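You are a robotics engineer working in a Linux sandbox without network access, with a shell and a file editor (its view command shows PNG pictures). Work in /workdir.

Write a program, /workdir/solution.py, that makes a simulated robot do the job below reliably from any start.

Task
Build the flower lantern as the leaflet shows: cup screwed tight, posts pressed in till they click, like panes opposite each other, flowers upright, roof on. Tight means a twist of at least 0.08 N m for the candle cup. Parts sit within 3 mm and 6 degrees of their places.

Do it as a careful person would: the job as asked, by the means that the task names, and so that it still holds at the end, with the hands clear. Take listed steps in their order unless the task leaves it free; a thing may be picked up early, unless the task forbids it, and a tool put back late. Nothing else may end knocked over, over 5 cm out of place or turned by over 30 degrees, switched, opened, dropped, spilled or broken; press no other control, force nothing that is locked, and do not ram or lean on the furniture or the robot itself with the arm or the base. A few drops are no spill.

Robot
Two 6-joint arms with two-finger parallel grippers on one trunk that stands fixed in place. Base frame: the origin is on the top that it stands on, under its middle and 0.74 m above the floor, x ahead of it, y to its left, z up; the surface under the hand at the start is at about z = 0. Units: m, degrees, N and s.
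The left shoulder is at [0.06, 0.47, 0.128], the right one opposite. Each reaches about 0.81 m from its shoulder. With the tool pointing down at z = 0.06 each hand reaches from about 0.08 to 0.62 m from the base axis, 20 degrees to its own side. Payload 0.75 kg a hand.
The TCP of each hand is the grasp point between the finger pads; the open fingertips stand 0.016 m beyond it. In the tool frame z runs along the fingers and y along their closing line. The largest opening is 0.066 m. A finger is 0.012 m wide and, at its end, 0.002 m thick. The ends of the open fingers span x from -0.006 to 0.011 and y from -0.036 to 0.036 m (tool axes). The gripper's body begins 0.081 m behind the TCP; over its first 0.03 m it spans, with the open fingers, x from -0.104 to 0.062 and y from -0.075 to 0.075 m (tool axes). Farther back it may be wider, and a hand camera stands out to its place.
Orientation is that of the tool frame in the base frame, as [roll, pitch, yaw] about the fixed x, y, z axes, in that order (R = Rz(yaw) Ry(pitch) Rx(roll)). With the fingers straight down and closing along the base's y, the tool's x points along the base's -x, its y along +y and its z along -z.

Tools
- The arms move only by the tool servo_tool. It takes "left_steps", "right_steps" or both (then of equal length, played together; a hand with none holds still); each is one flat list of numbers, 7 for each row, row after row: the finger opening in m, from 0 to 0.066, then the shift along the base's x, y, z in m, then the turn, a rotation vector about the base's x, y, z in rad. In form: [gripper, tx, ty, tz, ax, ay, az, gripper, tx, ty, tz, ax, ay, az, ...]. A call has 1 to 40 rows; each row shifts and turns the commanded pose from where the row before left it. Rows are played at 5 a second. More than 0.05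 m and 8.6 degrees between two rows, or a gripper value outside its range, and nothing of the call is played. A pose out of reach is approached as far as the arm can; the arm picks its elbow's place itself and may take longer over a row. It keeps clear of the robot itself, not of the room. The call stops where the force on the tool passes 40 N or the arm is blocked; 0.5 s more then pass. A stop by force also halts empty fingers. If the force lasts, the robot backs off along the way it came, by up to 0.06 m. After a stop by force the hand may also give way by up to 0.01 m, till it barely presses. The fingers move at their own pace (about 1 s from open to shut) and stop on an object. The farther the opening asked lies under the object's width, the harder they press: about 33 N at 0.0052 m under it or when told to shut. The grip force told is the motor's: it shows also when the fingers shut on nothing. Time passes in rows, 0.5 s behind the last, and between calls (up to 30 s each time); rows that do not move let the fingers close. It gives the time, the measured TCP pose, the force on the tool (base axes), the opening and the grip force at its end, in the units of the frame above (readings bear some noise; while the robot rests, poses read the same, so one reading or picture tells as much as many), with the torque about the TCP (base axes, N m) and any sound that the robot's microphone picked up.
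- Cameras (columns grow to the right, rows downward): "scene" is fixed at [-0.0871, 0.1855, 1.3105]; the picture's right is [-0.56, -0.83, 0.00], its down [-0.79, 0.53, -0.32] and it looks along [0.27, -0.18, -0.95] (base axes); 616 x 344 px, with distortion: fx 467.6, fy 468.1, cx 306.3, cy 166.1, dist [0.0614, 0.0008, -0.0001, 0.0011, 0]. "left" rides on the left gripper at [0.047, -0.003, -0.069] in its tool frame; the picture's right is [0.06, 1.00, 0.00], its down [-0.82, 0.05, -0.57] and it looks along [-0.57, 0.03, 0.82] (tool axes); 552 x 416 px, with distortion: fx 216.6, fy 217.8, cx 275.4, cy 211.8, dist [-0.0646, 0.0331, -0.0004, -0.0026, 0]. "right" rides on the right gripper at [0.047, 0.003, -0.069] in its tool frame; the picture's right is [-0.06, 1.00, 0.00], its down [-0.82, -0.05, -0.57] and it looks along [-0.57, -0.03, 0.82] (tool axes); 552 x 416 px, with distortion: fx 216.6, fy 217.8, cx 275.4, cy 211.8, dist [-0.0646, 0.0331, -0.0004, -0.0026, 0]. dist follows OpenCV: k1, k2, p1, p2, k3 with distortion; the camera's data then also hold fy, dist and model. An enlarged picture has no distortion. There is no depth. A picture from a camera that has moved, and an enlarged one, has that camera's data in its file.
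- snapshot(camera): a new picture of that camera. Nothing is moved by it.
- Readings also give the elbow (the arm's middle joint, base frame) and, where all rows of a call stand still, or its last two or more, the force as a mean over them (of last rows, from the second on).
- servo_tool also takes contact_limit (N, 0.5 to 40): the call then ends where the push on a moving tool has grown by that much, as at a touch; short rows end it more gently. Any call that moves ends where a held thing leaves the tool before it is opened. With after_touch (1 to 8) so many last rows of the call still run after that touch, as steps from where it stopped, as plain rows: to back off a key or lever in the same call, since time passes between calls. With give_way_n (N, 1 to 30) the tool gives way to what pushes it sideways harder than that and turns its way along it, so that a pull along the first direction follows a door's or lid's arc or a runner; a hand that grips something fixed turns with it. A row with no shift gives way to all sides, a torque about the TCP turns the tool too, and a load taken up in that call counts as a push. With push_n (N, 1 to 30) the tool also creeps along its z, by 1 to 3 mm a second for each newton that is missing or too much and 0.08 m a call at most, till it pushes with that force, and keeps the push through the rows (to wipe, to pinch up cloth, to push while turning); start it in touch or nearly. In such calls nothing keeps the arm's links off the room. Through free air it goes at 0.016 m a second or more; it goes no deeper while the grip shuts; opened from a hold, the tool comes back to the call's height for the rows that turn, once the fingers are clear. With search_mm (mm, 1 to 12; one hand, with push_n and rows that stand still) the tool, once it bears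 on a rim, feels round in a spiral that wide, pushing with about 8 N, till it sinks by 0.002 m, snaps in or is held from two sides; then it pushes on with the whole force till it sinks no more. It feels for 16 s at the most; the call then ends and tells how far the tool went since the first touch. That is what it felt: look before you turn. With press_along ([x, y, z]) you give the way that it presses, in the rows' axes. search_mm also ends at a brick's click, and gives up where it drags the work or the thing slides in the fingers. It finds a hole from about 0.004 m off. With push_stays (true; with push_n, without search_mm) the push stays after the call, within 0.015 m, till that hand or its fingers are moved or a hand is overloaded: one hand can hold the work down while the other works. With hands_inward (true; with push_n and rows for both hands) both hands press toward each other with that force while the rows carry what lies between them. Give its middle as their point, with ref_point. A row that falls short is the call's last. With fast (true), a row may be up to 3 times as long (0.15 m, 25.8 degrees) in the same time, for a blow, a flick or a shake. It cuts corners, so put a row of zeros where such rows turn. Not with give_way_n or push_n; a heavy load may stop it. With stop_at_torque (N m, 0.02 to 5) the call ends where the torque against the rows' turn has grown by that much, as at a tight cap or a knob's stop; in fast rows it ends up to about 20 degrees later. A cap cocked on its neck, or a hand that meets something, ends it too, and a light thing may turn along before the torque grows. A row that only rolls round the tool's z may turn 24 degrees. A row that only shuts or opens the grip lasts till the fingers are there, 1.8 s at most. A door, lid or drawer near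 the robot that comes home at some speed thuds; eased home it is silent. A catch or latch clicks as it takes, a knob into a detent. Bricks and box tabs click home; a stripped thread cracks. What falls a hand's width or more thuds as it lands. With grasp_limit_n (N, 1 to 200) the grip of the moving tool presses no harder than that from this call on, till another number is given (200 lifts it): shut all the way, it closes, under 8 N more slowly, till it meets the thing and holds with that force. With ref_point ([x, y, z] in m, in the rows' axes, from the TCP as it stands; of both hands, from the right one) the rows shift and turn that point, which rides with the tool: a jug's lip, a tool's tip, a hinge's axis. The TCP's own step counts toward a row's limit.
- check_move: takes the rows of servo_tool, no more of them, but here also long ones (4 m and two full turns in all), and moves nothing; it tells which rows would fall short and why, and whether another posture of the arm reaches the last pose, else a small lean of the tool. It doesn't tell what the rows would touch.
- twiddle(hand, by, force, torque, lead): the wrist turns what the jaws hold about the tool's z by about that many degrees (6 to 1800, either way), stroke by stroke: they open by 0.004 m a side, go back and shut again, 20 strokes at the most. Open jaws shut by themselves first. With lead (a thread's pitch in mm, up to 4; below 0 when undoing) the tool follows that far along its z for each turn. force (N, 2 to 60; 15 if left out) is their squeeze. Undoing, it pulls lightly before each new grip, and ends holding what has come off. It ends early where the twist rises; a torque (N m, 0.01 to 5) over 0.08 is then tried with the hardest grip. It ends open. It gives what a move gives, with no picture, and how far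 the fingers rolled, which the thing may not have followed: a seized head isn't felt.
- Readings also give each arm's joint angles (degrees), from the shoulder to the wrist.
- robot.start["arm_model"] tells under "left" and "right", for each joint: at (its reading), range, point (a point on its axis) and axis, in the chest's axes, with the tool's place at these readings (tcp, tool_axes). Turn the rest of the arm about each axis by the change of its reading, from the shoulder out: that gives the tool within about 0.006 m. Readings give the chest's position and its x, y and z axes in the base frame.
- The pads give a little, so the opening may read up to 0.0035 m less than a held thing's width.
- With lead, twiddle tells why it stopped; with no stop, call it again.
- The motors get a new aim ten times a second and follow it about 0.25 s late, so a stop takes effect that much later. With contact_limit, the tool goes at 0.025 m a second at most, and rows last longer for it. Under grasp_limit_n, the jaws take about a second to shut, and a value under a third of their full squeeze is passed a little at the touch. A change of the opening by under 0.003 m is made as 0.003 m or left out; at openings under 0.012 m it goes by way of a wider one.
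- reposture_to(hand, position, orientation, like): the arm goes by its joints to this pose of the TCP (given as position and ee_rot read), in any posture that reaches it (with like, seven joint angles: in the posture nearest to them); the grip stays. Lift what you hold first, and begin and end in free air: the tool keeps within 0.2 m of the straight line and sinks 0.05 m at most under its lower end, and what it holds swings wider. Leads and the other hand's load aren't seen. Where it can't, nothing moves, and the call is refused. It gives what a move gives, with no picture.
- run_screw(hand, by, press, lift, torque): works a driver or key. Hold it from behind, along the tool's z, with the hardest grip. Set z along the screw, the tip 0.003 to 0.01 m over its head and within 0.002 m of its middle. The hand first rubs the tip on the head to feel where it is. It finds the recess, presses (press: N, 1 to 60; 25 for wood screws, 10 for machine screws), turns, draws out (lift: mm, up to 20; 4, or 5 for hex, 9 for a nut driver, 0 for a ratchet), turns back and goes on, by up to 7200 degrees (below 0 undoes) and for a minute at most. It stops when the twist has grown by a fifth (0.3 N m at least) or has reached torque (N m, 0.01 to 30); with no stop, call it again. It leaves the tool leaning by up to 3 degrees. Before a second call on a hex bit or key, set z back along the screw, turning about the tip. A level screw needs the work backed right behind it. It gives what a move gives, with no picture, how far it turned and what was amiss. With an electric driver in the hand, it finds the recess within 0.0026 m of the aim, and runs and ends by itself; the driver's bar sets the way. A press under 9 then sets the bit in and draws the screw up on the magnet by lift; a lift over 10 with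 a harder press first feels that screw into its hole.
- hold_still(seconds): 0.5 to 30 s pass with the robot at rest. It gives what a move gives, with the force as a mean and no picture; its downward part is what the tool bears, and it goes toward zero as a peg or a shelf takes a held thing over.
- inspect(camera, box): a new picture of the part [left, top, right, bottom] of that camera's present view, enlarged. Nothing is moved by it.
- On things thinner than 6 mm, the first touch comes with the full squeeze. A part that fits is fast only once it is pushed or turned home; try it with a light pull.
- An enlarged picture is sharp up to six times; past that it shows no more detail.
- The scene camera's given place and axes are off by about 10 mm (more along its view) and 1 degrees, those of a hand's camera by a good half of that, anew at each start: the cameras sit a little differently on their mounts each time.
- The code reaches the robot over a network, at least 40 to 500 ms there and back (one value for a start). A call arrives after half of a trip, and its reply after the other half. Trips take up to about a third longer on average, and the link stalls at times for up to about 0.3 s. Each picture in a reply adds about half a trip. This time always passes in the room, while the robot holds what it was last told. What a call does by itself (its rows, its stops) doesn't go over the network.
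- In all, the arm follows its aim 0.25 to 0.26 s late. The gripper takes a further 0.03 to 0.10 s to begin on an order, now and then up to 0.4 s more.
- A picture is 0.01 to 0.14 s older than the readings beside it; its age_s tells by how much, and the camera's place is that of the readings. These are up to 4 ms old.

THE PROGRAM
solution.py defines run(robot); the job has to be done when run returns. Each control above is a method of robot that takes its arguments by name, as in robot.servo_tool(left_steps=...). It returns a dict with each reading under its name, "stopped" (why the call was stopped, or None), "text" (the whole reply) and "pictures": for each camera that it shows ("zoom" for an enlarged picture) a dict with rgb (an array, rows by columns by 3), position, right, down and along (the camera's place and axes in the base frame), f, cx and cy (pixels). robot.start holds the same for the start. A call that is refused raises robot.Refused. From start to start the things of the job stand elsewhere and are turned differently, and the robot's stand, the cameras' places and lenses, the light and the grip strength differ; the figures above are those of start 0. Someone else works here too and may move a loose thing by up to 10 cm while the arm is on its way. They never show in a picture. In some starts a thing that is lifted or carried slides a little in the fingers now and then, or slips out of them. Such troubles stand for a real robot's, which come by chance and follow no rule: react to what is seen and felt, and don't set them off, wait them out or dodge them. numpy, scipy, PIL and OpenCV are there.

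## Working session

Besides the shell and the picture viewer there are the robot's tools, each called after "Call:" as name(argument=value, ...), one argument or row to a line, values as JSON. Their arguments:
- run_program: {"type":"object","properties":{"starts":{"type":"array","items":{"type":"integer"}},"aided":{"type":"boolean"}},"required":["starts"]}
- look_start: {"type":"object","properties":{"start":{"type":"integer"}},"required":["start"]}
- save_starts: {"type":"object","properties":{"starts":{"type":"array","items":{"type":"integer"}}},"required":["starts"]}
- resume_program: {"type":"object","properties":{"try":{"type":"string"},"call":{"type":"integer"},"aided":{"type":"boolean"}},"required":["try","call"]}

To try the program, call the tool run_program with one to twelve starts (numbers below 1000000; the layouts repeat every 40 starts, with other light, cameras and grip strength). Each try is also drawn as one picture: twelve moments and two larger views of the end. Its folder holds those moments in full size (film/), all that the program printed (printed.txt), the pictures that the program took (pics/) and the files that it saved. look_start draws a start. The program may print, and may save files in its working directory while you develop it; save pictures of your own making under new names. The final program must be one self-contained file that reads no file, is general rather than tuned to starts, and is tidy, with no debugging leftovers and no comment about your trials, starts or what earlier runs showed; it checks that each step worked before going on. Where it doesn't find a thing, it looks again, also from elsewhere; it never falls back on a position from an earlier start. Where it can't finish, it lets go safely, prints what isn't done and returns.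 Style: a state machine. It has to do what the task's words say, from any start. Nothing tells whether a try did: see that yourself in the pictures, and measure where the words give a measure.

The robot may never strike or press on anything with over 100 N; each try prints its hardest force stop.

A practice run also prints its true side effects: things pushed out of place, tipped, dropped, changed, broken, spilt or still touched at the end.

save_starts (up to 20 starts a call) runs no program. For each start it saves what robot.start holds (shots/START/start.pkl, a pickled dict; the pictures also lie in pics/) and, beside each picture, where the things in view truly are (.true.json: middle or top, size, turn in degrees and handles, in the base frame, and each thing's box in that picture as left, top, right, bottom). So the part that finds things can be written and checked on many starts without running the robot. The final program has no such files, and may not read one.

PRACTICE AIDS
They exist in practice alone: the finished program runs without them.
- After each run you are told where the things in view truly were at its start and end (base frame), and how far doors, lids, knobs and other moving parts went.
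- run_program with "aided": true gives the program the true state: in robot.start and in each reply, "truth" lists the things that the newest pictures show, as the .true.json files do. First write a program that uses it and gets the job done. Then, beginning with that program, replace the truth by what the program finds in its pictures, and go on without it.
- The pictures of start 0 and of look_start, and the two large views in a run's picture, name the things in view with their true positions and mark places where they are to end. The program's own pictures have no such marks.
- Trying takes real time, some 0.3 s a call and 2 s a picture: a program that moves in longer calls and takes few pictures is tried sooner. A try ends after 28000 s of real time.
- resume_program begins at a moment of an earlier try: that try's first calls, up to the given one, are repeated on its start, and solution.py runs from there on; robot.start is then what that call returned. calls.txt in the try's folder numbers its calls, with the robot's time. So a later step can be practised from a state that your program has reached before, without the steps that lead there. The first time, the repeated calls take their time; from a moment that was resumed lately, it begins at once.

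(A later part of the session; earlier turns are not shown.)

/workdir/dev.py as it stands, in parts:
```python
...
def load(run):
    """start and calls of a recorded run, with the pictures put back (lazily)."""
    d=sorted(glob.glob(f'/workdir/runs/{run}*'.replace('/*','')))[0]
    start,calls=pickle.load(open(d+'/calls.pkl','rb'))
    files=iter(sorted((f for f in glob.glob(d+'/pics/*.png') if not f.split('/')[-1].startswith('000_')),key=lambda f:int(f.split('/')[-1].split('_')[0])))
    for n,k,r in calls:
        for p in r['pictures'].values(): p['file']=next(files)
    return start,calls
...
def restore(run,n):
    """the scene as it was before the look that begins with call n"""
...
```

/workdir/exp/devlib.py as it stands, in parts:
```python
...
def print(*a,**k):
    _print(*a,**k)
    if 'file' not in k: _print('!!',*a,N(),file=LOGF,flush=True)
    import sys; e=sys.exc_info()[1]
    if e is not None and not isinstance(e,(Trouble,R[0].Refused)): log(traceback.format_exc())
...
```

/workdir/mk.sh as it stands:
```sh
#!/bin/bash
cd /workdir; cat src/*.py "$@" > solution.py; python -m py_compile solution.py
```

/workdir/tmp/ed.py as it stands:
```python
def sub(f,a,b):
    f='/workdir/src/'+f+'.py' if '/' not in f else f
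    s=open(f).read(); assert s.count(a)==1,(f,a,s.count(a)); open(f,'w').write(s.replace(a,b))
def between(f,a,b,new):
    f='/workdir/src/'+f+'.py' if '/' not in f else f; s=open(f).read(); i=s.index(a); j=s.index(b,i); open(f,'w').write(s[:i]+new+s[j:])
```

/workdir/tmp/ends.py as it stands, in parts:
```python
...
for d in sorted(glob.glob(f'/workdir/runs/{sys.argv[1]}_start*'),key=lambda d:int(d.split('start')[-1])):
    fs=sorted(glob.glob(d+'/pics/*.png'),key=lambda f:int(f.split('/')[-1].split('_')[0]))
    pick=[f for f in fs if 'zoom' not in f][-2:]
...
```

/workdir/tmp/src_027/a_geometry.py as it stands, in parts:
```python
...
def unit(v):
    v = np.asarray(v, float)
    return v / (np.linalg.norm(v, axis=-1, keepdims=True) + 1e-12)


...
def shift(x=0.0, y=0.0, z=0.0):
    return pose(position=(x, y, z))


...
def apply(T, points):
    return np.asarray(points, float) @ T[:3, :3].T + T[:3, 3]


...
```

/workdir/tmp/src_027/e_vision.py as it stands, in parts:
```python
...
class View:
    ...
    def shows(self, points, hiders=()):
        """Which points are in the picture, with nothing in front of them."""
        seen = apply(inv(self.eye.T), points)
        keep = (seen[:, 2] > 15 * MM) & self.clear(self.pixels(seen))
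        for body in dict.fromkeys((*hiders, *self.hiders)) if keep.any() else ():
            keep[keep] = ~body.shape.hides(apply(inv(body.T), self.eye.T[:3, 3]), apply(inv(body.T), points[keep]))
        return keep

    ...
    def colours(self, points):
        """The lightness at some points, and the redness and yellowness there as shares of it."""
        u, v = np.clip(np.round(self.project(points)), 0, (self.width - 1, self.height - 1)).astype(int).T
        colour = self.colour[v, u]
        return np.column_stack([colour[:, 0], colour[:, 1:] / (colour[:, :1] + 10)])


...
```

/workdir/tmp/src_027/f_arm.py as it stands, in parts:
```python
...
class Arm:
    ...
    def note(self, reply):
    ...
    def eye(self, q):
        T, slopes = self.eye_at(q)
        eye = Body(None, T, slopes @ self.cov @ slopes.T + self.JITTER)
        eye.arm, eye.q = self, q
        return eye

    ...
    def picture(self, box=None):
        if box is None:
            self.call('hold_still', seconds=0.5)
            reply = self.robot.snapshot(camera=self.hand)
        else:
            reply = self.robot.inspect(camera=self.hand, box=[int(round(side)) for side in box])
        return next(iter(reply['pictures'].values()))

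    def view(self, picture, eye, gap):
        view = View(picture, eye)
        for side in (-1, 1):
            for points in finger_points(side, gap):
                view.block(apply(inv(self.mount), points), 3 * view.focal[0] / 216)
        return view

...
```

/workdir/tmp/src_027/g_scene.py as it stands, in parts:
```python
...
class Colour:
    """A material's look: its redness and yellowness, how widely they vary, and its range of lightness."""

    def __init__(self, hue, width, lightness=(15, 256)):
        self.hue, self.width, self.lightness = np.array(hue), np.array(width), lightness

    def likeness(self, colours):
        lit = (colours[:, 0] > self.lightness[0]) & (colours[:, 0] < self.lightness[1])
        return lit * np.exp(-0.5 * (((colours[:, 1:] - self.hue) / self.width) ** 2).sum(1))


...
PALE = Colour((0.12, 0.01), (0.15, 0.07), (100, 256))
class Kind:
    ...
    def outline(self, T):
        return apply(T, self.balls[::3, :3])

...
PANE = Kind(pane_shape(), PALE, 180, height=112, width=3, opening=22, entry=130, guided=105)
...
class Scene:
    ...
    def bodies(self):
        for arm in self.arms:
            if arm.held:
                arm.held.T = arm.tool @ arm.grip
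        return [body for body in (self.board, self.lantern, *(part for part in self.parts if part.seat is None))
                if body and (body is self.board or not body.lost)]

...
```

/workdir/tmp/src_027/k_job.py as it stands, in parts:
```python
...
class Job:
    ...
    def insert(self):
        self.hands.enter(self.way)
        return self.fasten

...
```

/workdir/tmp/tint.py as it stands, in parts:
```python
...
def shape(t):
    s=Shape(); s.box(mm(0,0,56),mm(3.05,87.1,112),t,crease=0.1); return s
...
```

View /workdir/tmp/m.png

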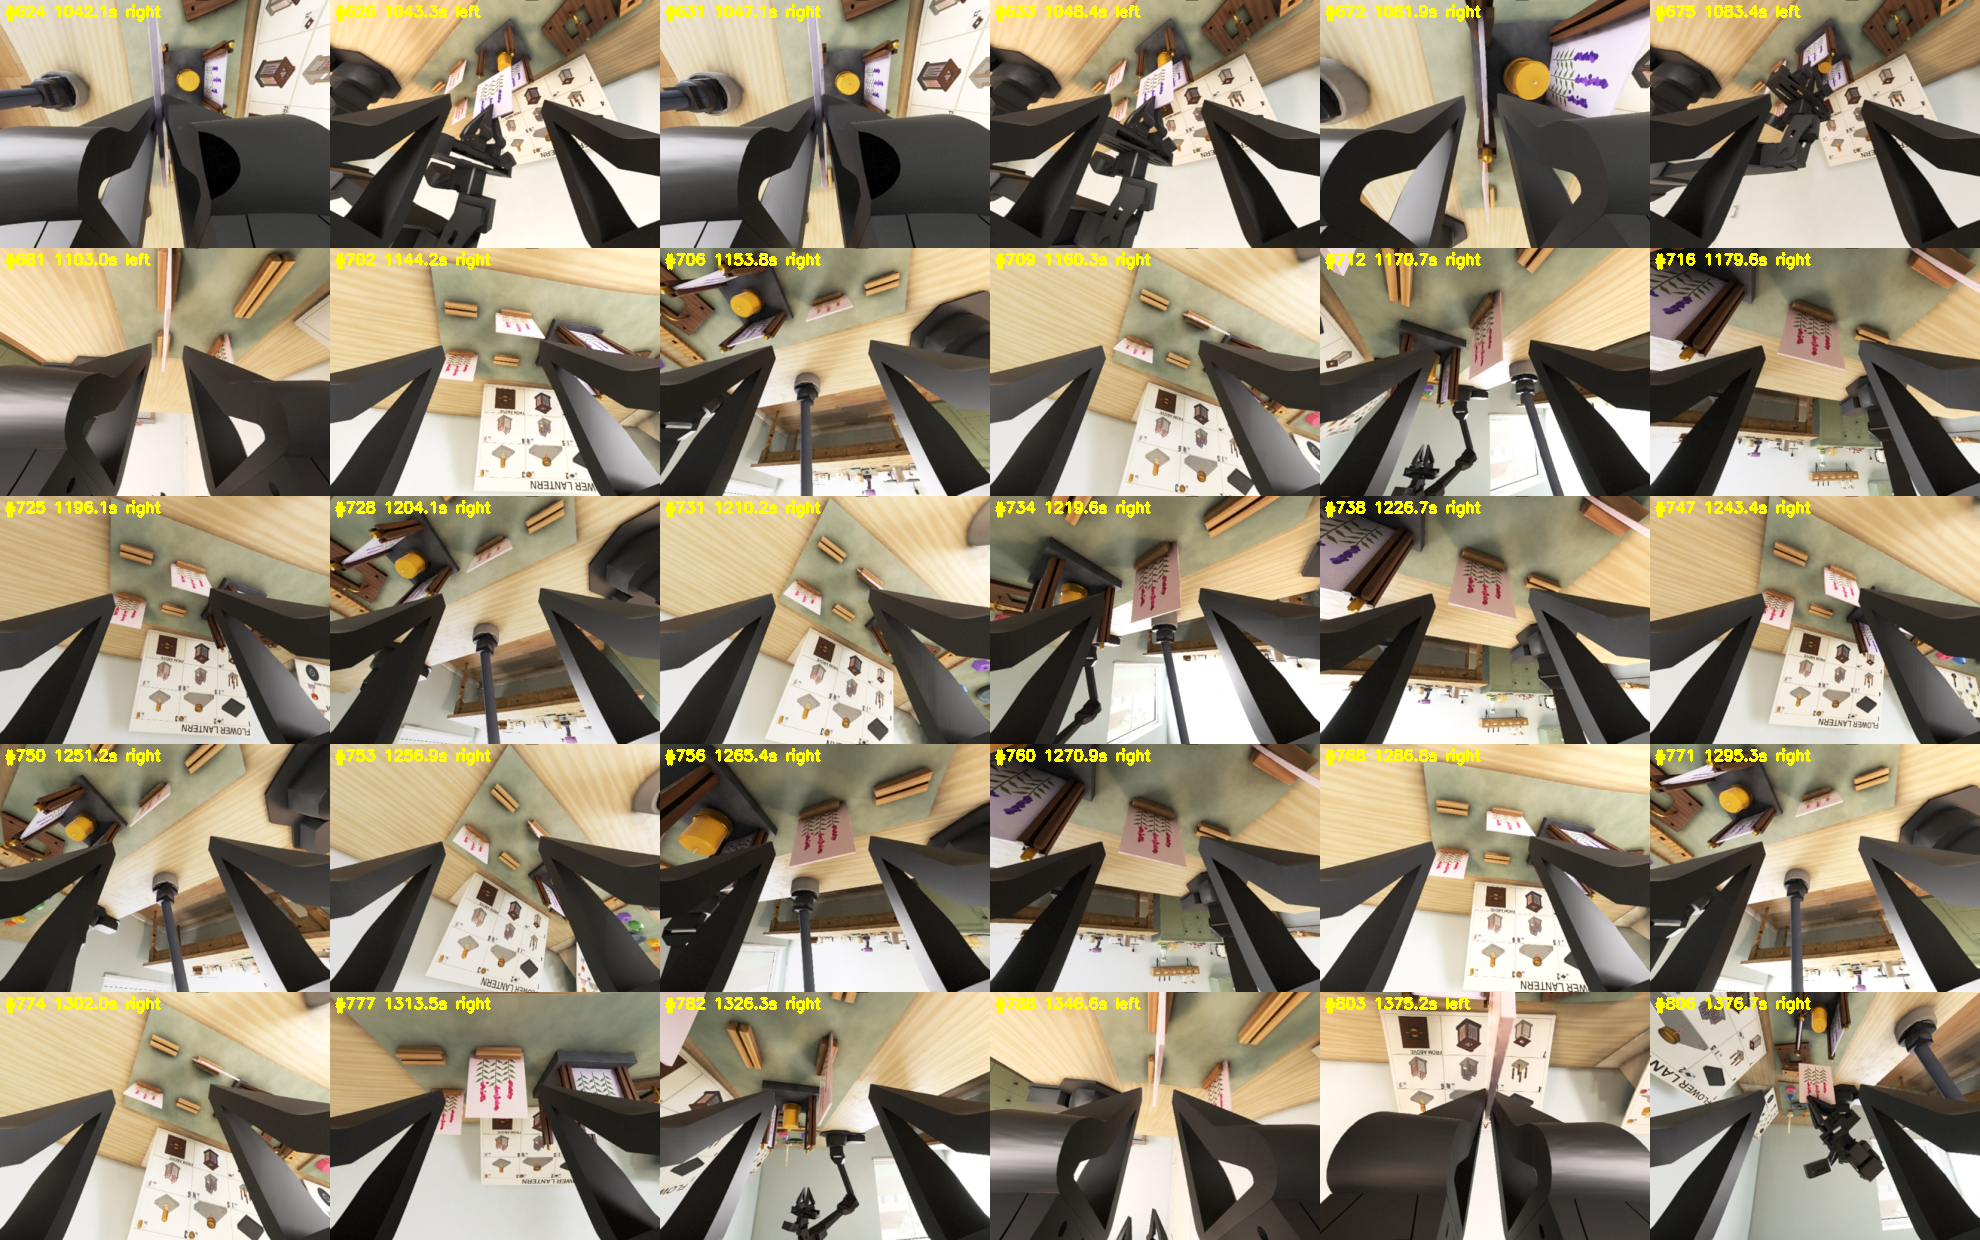

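```bash
cd /workdir; grep -n "def colours" -A16 src/e_vision.py; grep -n "def measure" -A22 src/g_scene.py; grep -n "PALE" src/*.py; sed -n 1,60p src/e_vision.py
```

```text
69:    def colours(self, points):
70-        """The lightness at some points, and the redness and yellowness there as shares of it."""
71-        u, v = np.clip(np.round(self.project(points)), 0, (self.width - 1, self.height - 1)).astype(int).T
72-        colour = self.colour[v, u]
73-        return np.column_stack([colour[:, 0], colour[:, 1:] / (colour[:, :1] + 10)])
74-
75-
76-class Match:
77-    """A body's edge points in one view, each with the picture's edges that could belong to it."""
78-
79-    PEAKS = 5
80-
81-    def __init__(self, view, body, hiders, gap=4.0):
82-        self.view, self.body = view, body
83-        to_camera = inv(view.eye.T) @ body.T
84-        eye = inv(to_camera)[:3, 3]
85-        points, tangents, inward, tint, weight = body.shape.samples(eye, view.focal[0], gap)
217:    def measure(self, part, views, cov, T=None, tries=1500, lenient=False):
218-        """Fits a part to calibrated views, from where it is thought to be.  Gives the fitted body.
219-
220-        A lenient fit allows for the cameras' poses being slightly off.
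221-        """
222-        hiders = [body for body in self.bodies() if body is not part]
223-        body = Body(part.shape, part.T if T is None else T, cov)
224-        eyes = list(dict.fromkeys(view.eye for view in views)) if lenient else []
225-        fit = Fit([(view, body) for view in views], [body, *eyes], hiders, tries=tries)
226-        for eye, prior in zip(eyes, fit.prior[1:]):
227-            eye.T = prior
228-        body.cov = fit.covariance(body)
229-        body.support, body.count = fit.support[body], fit.count[body]
230-        return body
src/g_scene.py:22:PALE = Colour((0.12, 0.01), (0.15, 0.07), (100, 256))
src/g_scene.py:57:PANE = Kind(pane_shape(), PALE, 180, height=112, width=3, opening=22, entry=130, guided=105)


# ---------------------------------------------------------------- pictures and edge fitting

class Body:
    """Something with a pose, and a covariance (in its own axes) that tells how well that is known."""

    def __init__(self, shape, T, cov=None, name=None):
        self.shape, self.T, self.cov, self.name = shape, T, cov, name
        self.lost, self.alarms = T is None, 0


class View:
    """A picture, taken by the camera body eye."""

    def __init__(self, picture, eye):
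        self.rgb, self.eye, self.hiders = picture['rgb'], eye, []
        self.focal = np.array([picture['f'], picture.get('fy', picture['f'])])
        self.centre = np.array([picture['cx'], picture['cy']])
        self.lens = np.array(picture.get('dist', np.zeros(5)), float)
        self.height, self.width = self.rgb.shape[:2]
        self.blocked = np.zeros((self.height, self.width), np.uint8)
        mix = np.array([[0.3, 0.5, 0.2], [1.0, -1.0, 0.0], [0.35, 0.35, -0.7]], np.float32)
        self.colour = cv2.GaussianBlur(self.rgb.astype(np.float32) @ mix.T, (0, 0), 0.6)

    def pixels(self, points):
        """Where points given in the camera's frame lie in the picture."""
        depth = np.maximum(points[:, 2], 1e-4)
        x, y = points[:, 0] / depth, points[:, 1] / depth
        k1, k2, p1, p2, k3 = self.lens
        r2 = np.minimum(x * x + y * y, 9.0)
        gain = 1 + r2 * (k1 + r2 * (k2 + r2 * k3))
        return np.column_stack([x * gain + 2 * p1 * x * y + p2 * (r2 + 2 * x * x),
                                y * gain + p1 * (r2 + 2 * y * y) + 2 * p2 * x * y]) * self.focal + self.centre

    def project(self, points):
        return self.pixels(apply(inv(self.eye.T), np.reshape(points, (-1, 3))))

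    def clear(self, pixels, border=3):
        """Which pixels lie in the picture and are not behind a finger."""
        u, v = np.clip(np.round(pixels), -1, 1e4).astype(int).T
        inside = (u >= border) & (v >= border) & (u < self.width - border) & (v < self.height - border)
        return inside & (self.blocked[v * inside, u * inside] == 0)

    def block(self, points, margin):
        """Marks the convex outline of points, given in the camera's frame, as not to be used."""
        points = points[points[:, 2] > 4 * MM]
        if len(points) >= 3:
            flat = points[:, :2] / points[:, 2:]
            corners = flat[cv2.convexHull(flat.astype(np.float32), returnPoints=False).ravel()]
            rim = np.vstack([np.linspace(a, b, 12, endpoint=False) for a, b in zip(corners, np.roll(corners, -1, 0))])
            outline = np.clip(self.pixels(np.column_stack([rim, np.ones(len(rim))])), -2e4, 2e4)
            outline = np.round(outline).astype(np.int32)
            cv2.fillPoly(self.blocked, [outline], 1)
            cv2.polylines(self.blocked, [outline], True, 1, max(1, int(2 * margin)))

    def shows(self, points, hiders=()):
        """Which points are in the picture, with nothing in front of them."""
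        seen = apply(inv(self.eye.T), points)
        keep = (seen[:, 2] > 15 * MM) & self.clear(self.pixels(seen))
```

```bash
cd /workdir; python - <<'EOF'
import glob,cv2,numpy as np,json
d='runs/027_start100'
fs=sorted(glob.glob(d+'/pics/*.png'),key=lambda f:int(f.split('/')[-1].split('_')[0]))
calls=[l.split() for l in open(d+'/calls.txt')]
shots=[c for c in calls if c[3] in('snapshot','inspect')]
fs=[f for f in fs if not f.split('/')[-1].startswith('000_')]
ims=[]
for f,c in zip(fs,shots):
    if int(c[0]) in (713,717,735,739,757,761,778,783,779,784,714,718):
        im=cv2.imread(f); print(c,f,im.shape)
        s=400/max(im.shape[:2]); im=cv2.resize(im,None,fx=s,fy=s,interpolation=cv2.INTER_AREA)
        im=cv2.copyMakeBorder(im,0,400-im.shape[0],0,400-im.shape[1],0)
        cv2.putText(im,'#%s'%(c[0]),(4,16),0,0.5,(0,255,255),2); ims.append(im)
while len(ims)%4: ims.append(ims[0]*0)
cv2.imwrite('tmp/m.png',np.vstack([np.hstack(ims[i:i+4]) for i in range(0,len(ims),4)]))
EOF
```

```text
['713', '1170.9', 's', 'inspect'] runs/027_start100/pics/766_zoom.png (417, 552, 3)
['717', '1179.7', 's', 'inspect'] runs/027_start100/pics/770_zoom.png (417, 552, 3)
['735', '1219.8', 's', 'inspect'] runs/027_start100/pics/789_zoom.png (417, 552, 3)
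['739', '1226.8', 's', 'inspect'] runs/027_start100/pics/793_zoom.png (417, 552, 3)
['757', '1265.5', 's', 'inspect'] runs/027_start100/pics/812_zoom.png (417, 552, 3)
['761', '1271.1', 's', 'inspect'] runs/027_start100/pics/816_zoom.png (417, 552, 3)
['778', '1313.7', 's', 'inspect'] runs/027_start100/pics/833_zoom.png (417, 552, 3)
['783', '1326.5', 's', 'inspect'] runs/027_start100/pics/838_zoom.png (417, 552, 3)
```

View /workdir/tmp/m.png

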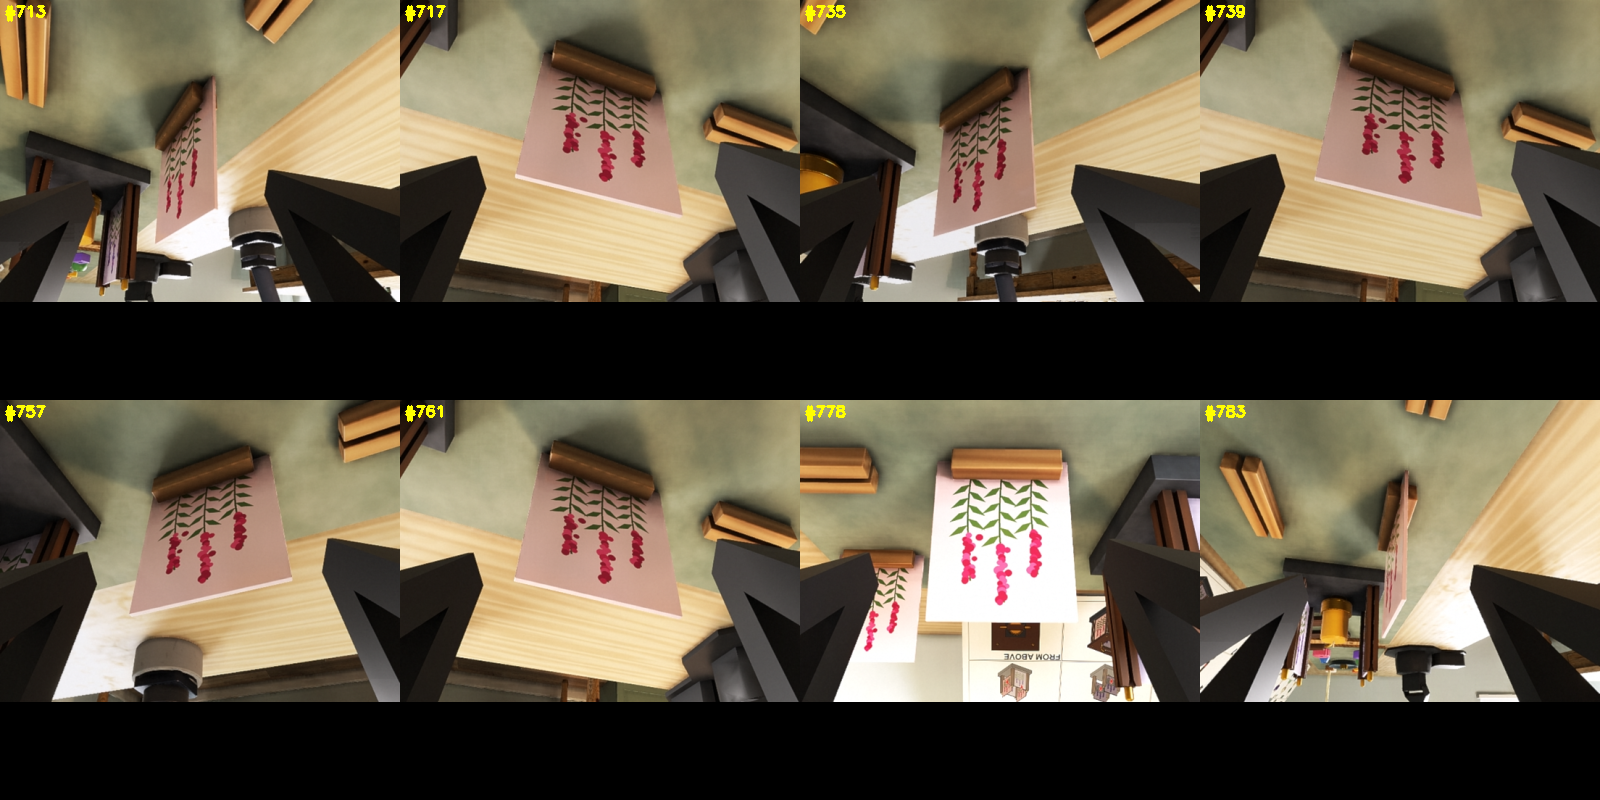

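```bash
cd /workdir; cat > tmp/pc.py <<'EOF'
import sys; sys.path.insert(0,'/workdir')
from dev import *
mix = np.array([[0.3, 0.5, 0.2], [1.0, -1.0, 0.0], [0.35, 0.35, -0.7]], np.float32)
def cols(f,poly):
    im=cv2.imread(f)[:,:,::-1].astype(np.float32)@mix.T
    m=np.zeros(im.shape[:2],np.uint8); P=np.array(poly,float)*552/400; P=P.mean(0)+0.7*(P-P.mean(0)); cv2.fillPoly(m,[P.astype(np.int32)],1)
    c=im[m>0]; return np.column_stack([c[:,0],c[:,1:]/(c[:,:1]+10)])
d='runs/027_start100/pics/'
for f,poly in (('770',[(145,55),(258,90),(280,212),(118,175)]),('789',[(145,120),(228,70),(235,207),(136,236)]),('812',[(152,95),(270,55),(292,177),(131,212)]),('833',[(138,62),(265,62),(277,220),(126,220)])):
    c=cols(d+f+'_zoom.png',poly); print(f,np.median(c,0),'fill %.2f'%PALE.likeness(c).mean())
# panes in their stands in the survey pictures of recorded tries
rows=[]
for run in sorted(glob.glob('runs/026_start*'))+sorted(glob.glob('runs/023_start*')):
    run=run.split('/')[-1]
    S=pickle.load(open(f'runs/{run}/states.pkl','rb')); first=min(S)+1
    start,calls=load(run+'/*')
    sc,_=restore(run+'/*',first)
    for n,(name,k,r) in enumerate(calls[:first-1],1):
        if name!='snapshot': continue
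        arm=sc.arms[k['camera']=='right']; arm.note(calls[n-2][2])
        p=next(iter(r['pictures'].values())); p=dict(p,rgb=cv2.imread(p['file'])[:,:,::-1].copy())
        v=arm.view(p,arm.eye(arm.q),arm.gap)
        for pane in sc.parts[4:8]:
            pts=apply(pane.T@shift(z=PANE.height/2),0.7*PANE.outline(shift(z=-PANE.height/2)))
            s=v.shows(pts,[b for b in sc.bodies() if b is not pane])
            face=unit(v.eye.T[:3,3]-pts.mean(0))@pane.T[:3,0]
            if s.mean()>0.8 and abs(face)>0.3: rows.append((run,pane.name[0],np.sign(face),v.colours(pts[s])))
pickle.dump(rows,open('tmp/panecols.pkl','wb'))
for nm in 'lh':
    for sg in(-1,1):
        R=[r for r in rows if r[1]==nm and r[2]==sg]
        if R:
            M=np.array([np.median(r[3],0) for r in R]); F=[PALE.likeness(r[3]).mean() for r in R]
            print(nm,sg,len(R),'median pct',np.percentile(M,[2,50,98],axis=0).T.round(2).tolist(),'fill',np.percentile(F,[0,5,50]).round(2))
EOF
OMP_NUM_THREADS=1 python tmp/pc.py
```

```text
770 [152.5     0.235   0.159] fill 0.07
789 [133.4     0.255   0.173] fill 0.04
812 [147.1     0.241   0.164] fill 0.06
833 [252.9     0.      0.009] fill 0.51
l -1 97 median pct [[180.0, 225.13, 253.4], [-0.0, 0.04, 0.08], [-0.05, -0.01, 0.02]] fill [0.49 0.6  0.78]
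l 1 1 median pct [[163.65, 163.65, 163.65], [0.12, 0.12, 0.12], [0.02, 0.02, 0.02]] fill [0.72 0.72 0.72]
h -1 60 median pct [[184.78, 222.52, 251.17], [0.01, 0.09, 0.2], [0.0, 0.06, 0.12]] fill [0.31 0.33 0.53]
h 1 10 median pct [[130.47, 168.56, 190.92], [0.17, 0.2, 0.23], [0.06, 0.1, 0.14]] fill [0.12 0.16 0.25]
```

```bash
cd /workdir; cat > tmp/e31.py <<'EOF'
from ed import *
sub('g_scene','''    """A material's look: its redness and yellowness, how widely they vary, and its range of lightness."""

    def __init__(self, hue, width, lightness=(15, 256)):
        self.hue, self.width, self.lightness = np.array(hue), np.array(width), lightness
''','''    """A material's look: its hues (redness and yellowness), how widely they vary, and its range of lightness."""

    def __init__(self, hues, width, lightness=(15, 256)):
        self.hues, self.width, self.lightness = np.reshape(hues, (-1, 1, 2)), np.array(width), lightness
''')
sub('g_scene','''(((colours[:, 1:] - self.hue) / self.width) ** 2).sum(1))''','''(((colours[:, 1:] - self.hues) / self.width) ** 2).sum(2).min(0))''')
sub('g_scene','''PALE = Colour((0.12, 0.01), (0.15, 0.07), (100, 256))''','''PALE = Colour([(0.06, 0.0), (0.23, 0.12)], (0.09, 0.06), (80, 256))    # in the light, and pink in the shade''')
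EOF
cd tmp && python e31.py; cd ..; grep -n "\.hue\b" src/*.py; cat > tmp/pc2.py <<'EOF'
import sys; sys.path.insert(0,'/workdir')
from dev import *
OLD=Colour((0.12, 0.01), (0.15, 0.07), (100, 256))
mix = np.array([[0.3, 0.5, 0.2], [1.0, -1.0, 0.0], [0.35, 0.35, -0.7]], np.float32)
def cols(f,poly):
    im=cv2.imread(f)[:,:,::-1].astype(np.float32)@mix.T
    m=np.zeros(im.shape[:2],np.uint8); P=np.array(poly,float)*552/400; P=P.mean(0)+0.7*(P-P.mean(0)); cv2.fillPoly(m,[P.astype(np.int32)],1)
    c=im[m>0]; return np.column_stack([c[:,0],c[:,1:]/(c[:,:1]+10)])
d='runs/027_start100/pics/'
for nm,f,poly in (('pane','770',[(145,55),(258,90),(280,212),(118,175)]),('pane','789',[(145,120),(228,70),(235,207),(136,236)]),('pane','812',[(152,95),(270,55),(292,177),(131,212)]),('pane','833',[(138,62),(265,62),(277,220),(126,220)]),
    ('felt','770',[(200,0),(350,0),(350,80),(270,70)]),('felt','770',[(20,70),(120,20),(120,120),(10,100)]),('table','770',[(80,190),(270,230),(270,270),(60,230)])):
    c=cols(d+f+'_zoom.png',poly); print(nm,f,np.median(c,0),'old %.2f new %.2f'%(OLD.likeness(c).mean(),PALE.likeness(c).mean()))
rows=pickle.load(open('tmp/panecols.pkl','rb'))
for nm in 'lh':
    for sg in(-1,1):
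        R=[r for r in rows if r[1]==nm and r[2]==sg]
        print(nm,sg,len(R),*[np.percentile([C.likeness(r[3]).mean() for r in R],[0,5,50]).round(2) for C in(OLD,PALE)])
EOF
OMP_NUM_THREADS=1 python tmp/pc2.py
```

```text
pane 770 [152.5     0.235   0.159] old 0.07 new 0.55
pane 789 [133.4     0.255   0.173] old 0.04 new 0.46
pane 812 [147.1     0.241   0.164] old 0.06 new 0.54
pane 833 [252.9     0.      0.009] old 0.51 new 0.55
felt 770 [118.      0.057   0.201] old 0.03 new 0.06
felt 770 [167.2     0.033   0.142] old 0.14 new 0.08
table 770 [205.      0.117   0.207] old 0.03 new 0.15
l -1 97 [0.49 0.6  0.78] [0.5  0.65 0.82]
l 1 1 [0.72 0.72 0.72] [0.66 0.66 0.66]
h -1 60 [0.31 0.33 0.53] [0.38 0.42 0.61]
h 1 10 [0.12 0.16 0.25] [0.42 0.44 0.64]
```

```bash
cd /workdir; python - <<'EOF'
import glob,cv2,numpy as np,json
d='runs/027_start108'
fs=sorted(glob.glob(d+'/pics/*.png'),key=lambda f:int(f.split('/')[-1].split('_')[0]))
calls=[l.split() for l in open(d+'/calls.txt')]
shots=[c for c in calls if c[3] in('snapshot','inspect')]
fs=[f for f in fs if not f.split('/')[-1].startswith('000_')]
sel=[(f,c) for f,c in zip(fs,shots) if 840<float(c[1])<1130 and 'zoom' in f]
print(len(sel))
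ims=[]
for f,c in sel[:36]:
    im=cv2.resize(cv2.imread(f),(220,166),interpolation=cv2.INTER_AREA)
    im=((im/255.)**0.7*255).astype(np.uint8)
    cv2.putText(im,'#%s %ss'%(c[0],c[1]),(4,16),0,0.5,(0,255,255),2); ims.append(im)
while len(ims)%8: ims.append(ims[0]*0)
cv2.imwrite('tmp/m.png',np.vstack([np.hstack(ims[i:i+8]) for i in range(0,len(ims),8)]))
EOF
```

```text
18
```

View /workdir/tmp/m.png

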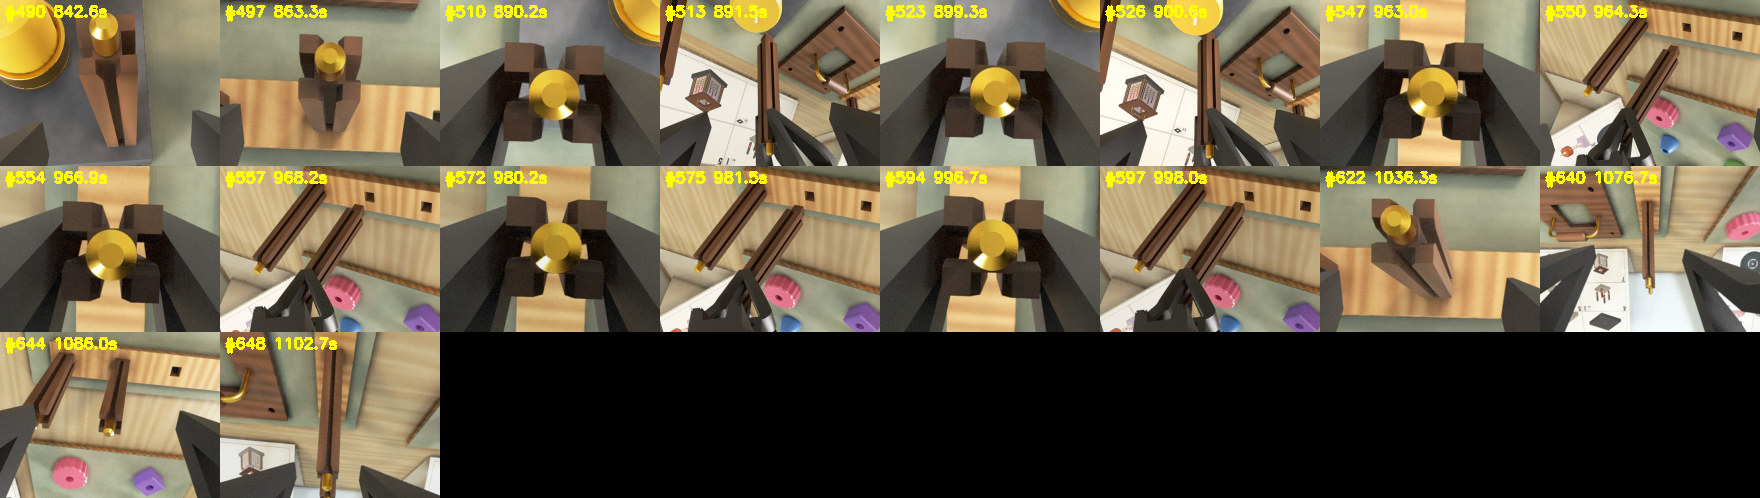

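```bash
cd /workdir; ./mk.sh; python tmp/lint.py; python -c "import solution"; awk 'length>120' solution.py | wc -l; cp solution.py tmp/final_028.py; rm -rf tmp/src_028; cp -r src tmp/src_028; diff tmp/final_027.py solution.py; md5sum solution.py
```

```text
attrs never read set()
funcs never called []
2292 lines
0
1038c1038
<     """A material's look: its redness and yellowness, how widely they vary, and its range of lightness."""
---
>     """A material's look: its hues (redness and yellowness), how widely they vary, and its range of lightness."""
1040,1041c1040,1041
<     def __init__(self, hue, width, lightness=(15, 256)):
<         self.hue, self.width, self.lightness = np.array(hue), np.array(width), lightness
---
>     def __init__(self, hues, width, lightness=(15, 256)):
>         self.hues, self.width, self.lightness = np.reshape(hues, (-1, 1, 2)), np.array(width), lightness
1045c1045
<         return lit * np.exp(-0.5 * (((colours[:, 1:] - self.hue) / self.width) ** 2).sum(1))
---
>         return lit * np.exp(-0.5 * (((colours[:, 1:] - self.hues) / self.width) ** 2).sum(2).min(0))
1054c1054
< PALE = Colour((0.12, 0.01), (0.15, 0.07), (100, 256))
---
> PALE = Colour([(0.06, 0.0), (0.23, 0.12)], (0.09, 0.06), (80, 256))    # in the light, and pink in the shade
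507446b69380b4c23570e9c7b2b1d2e8  solution.py
```

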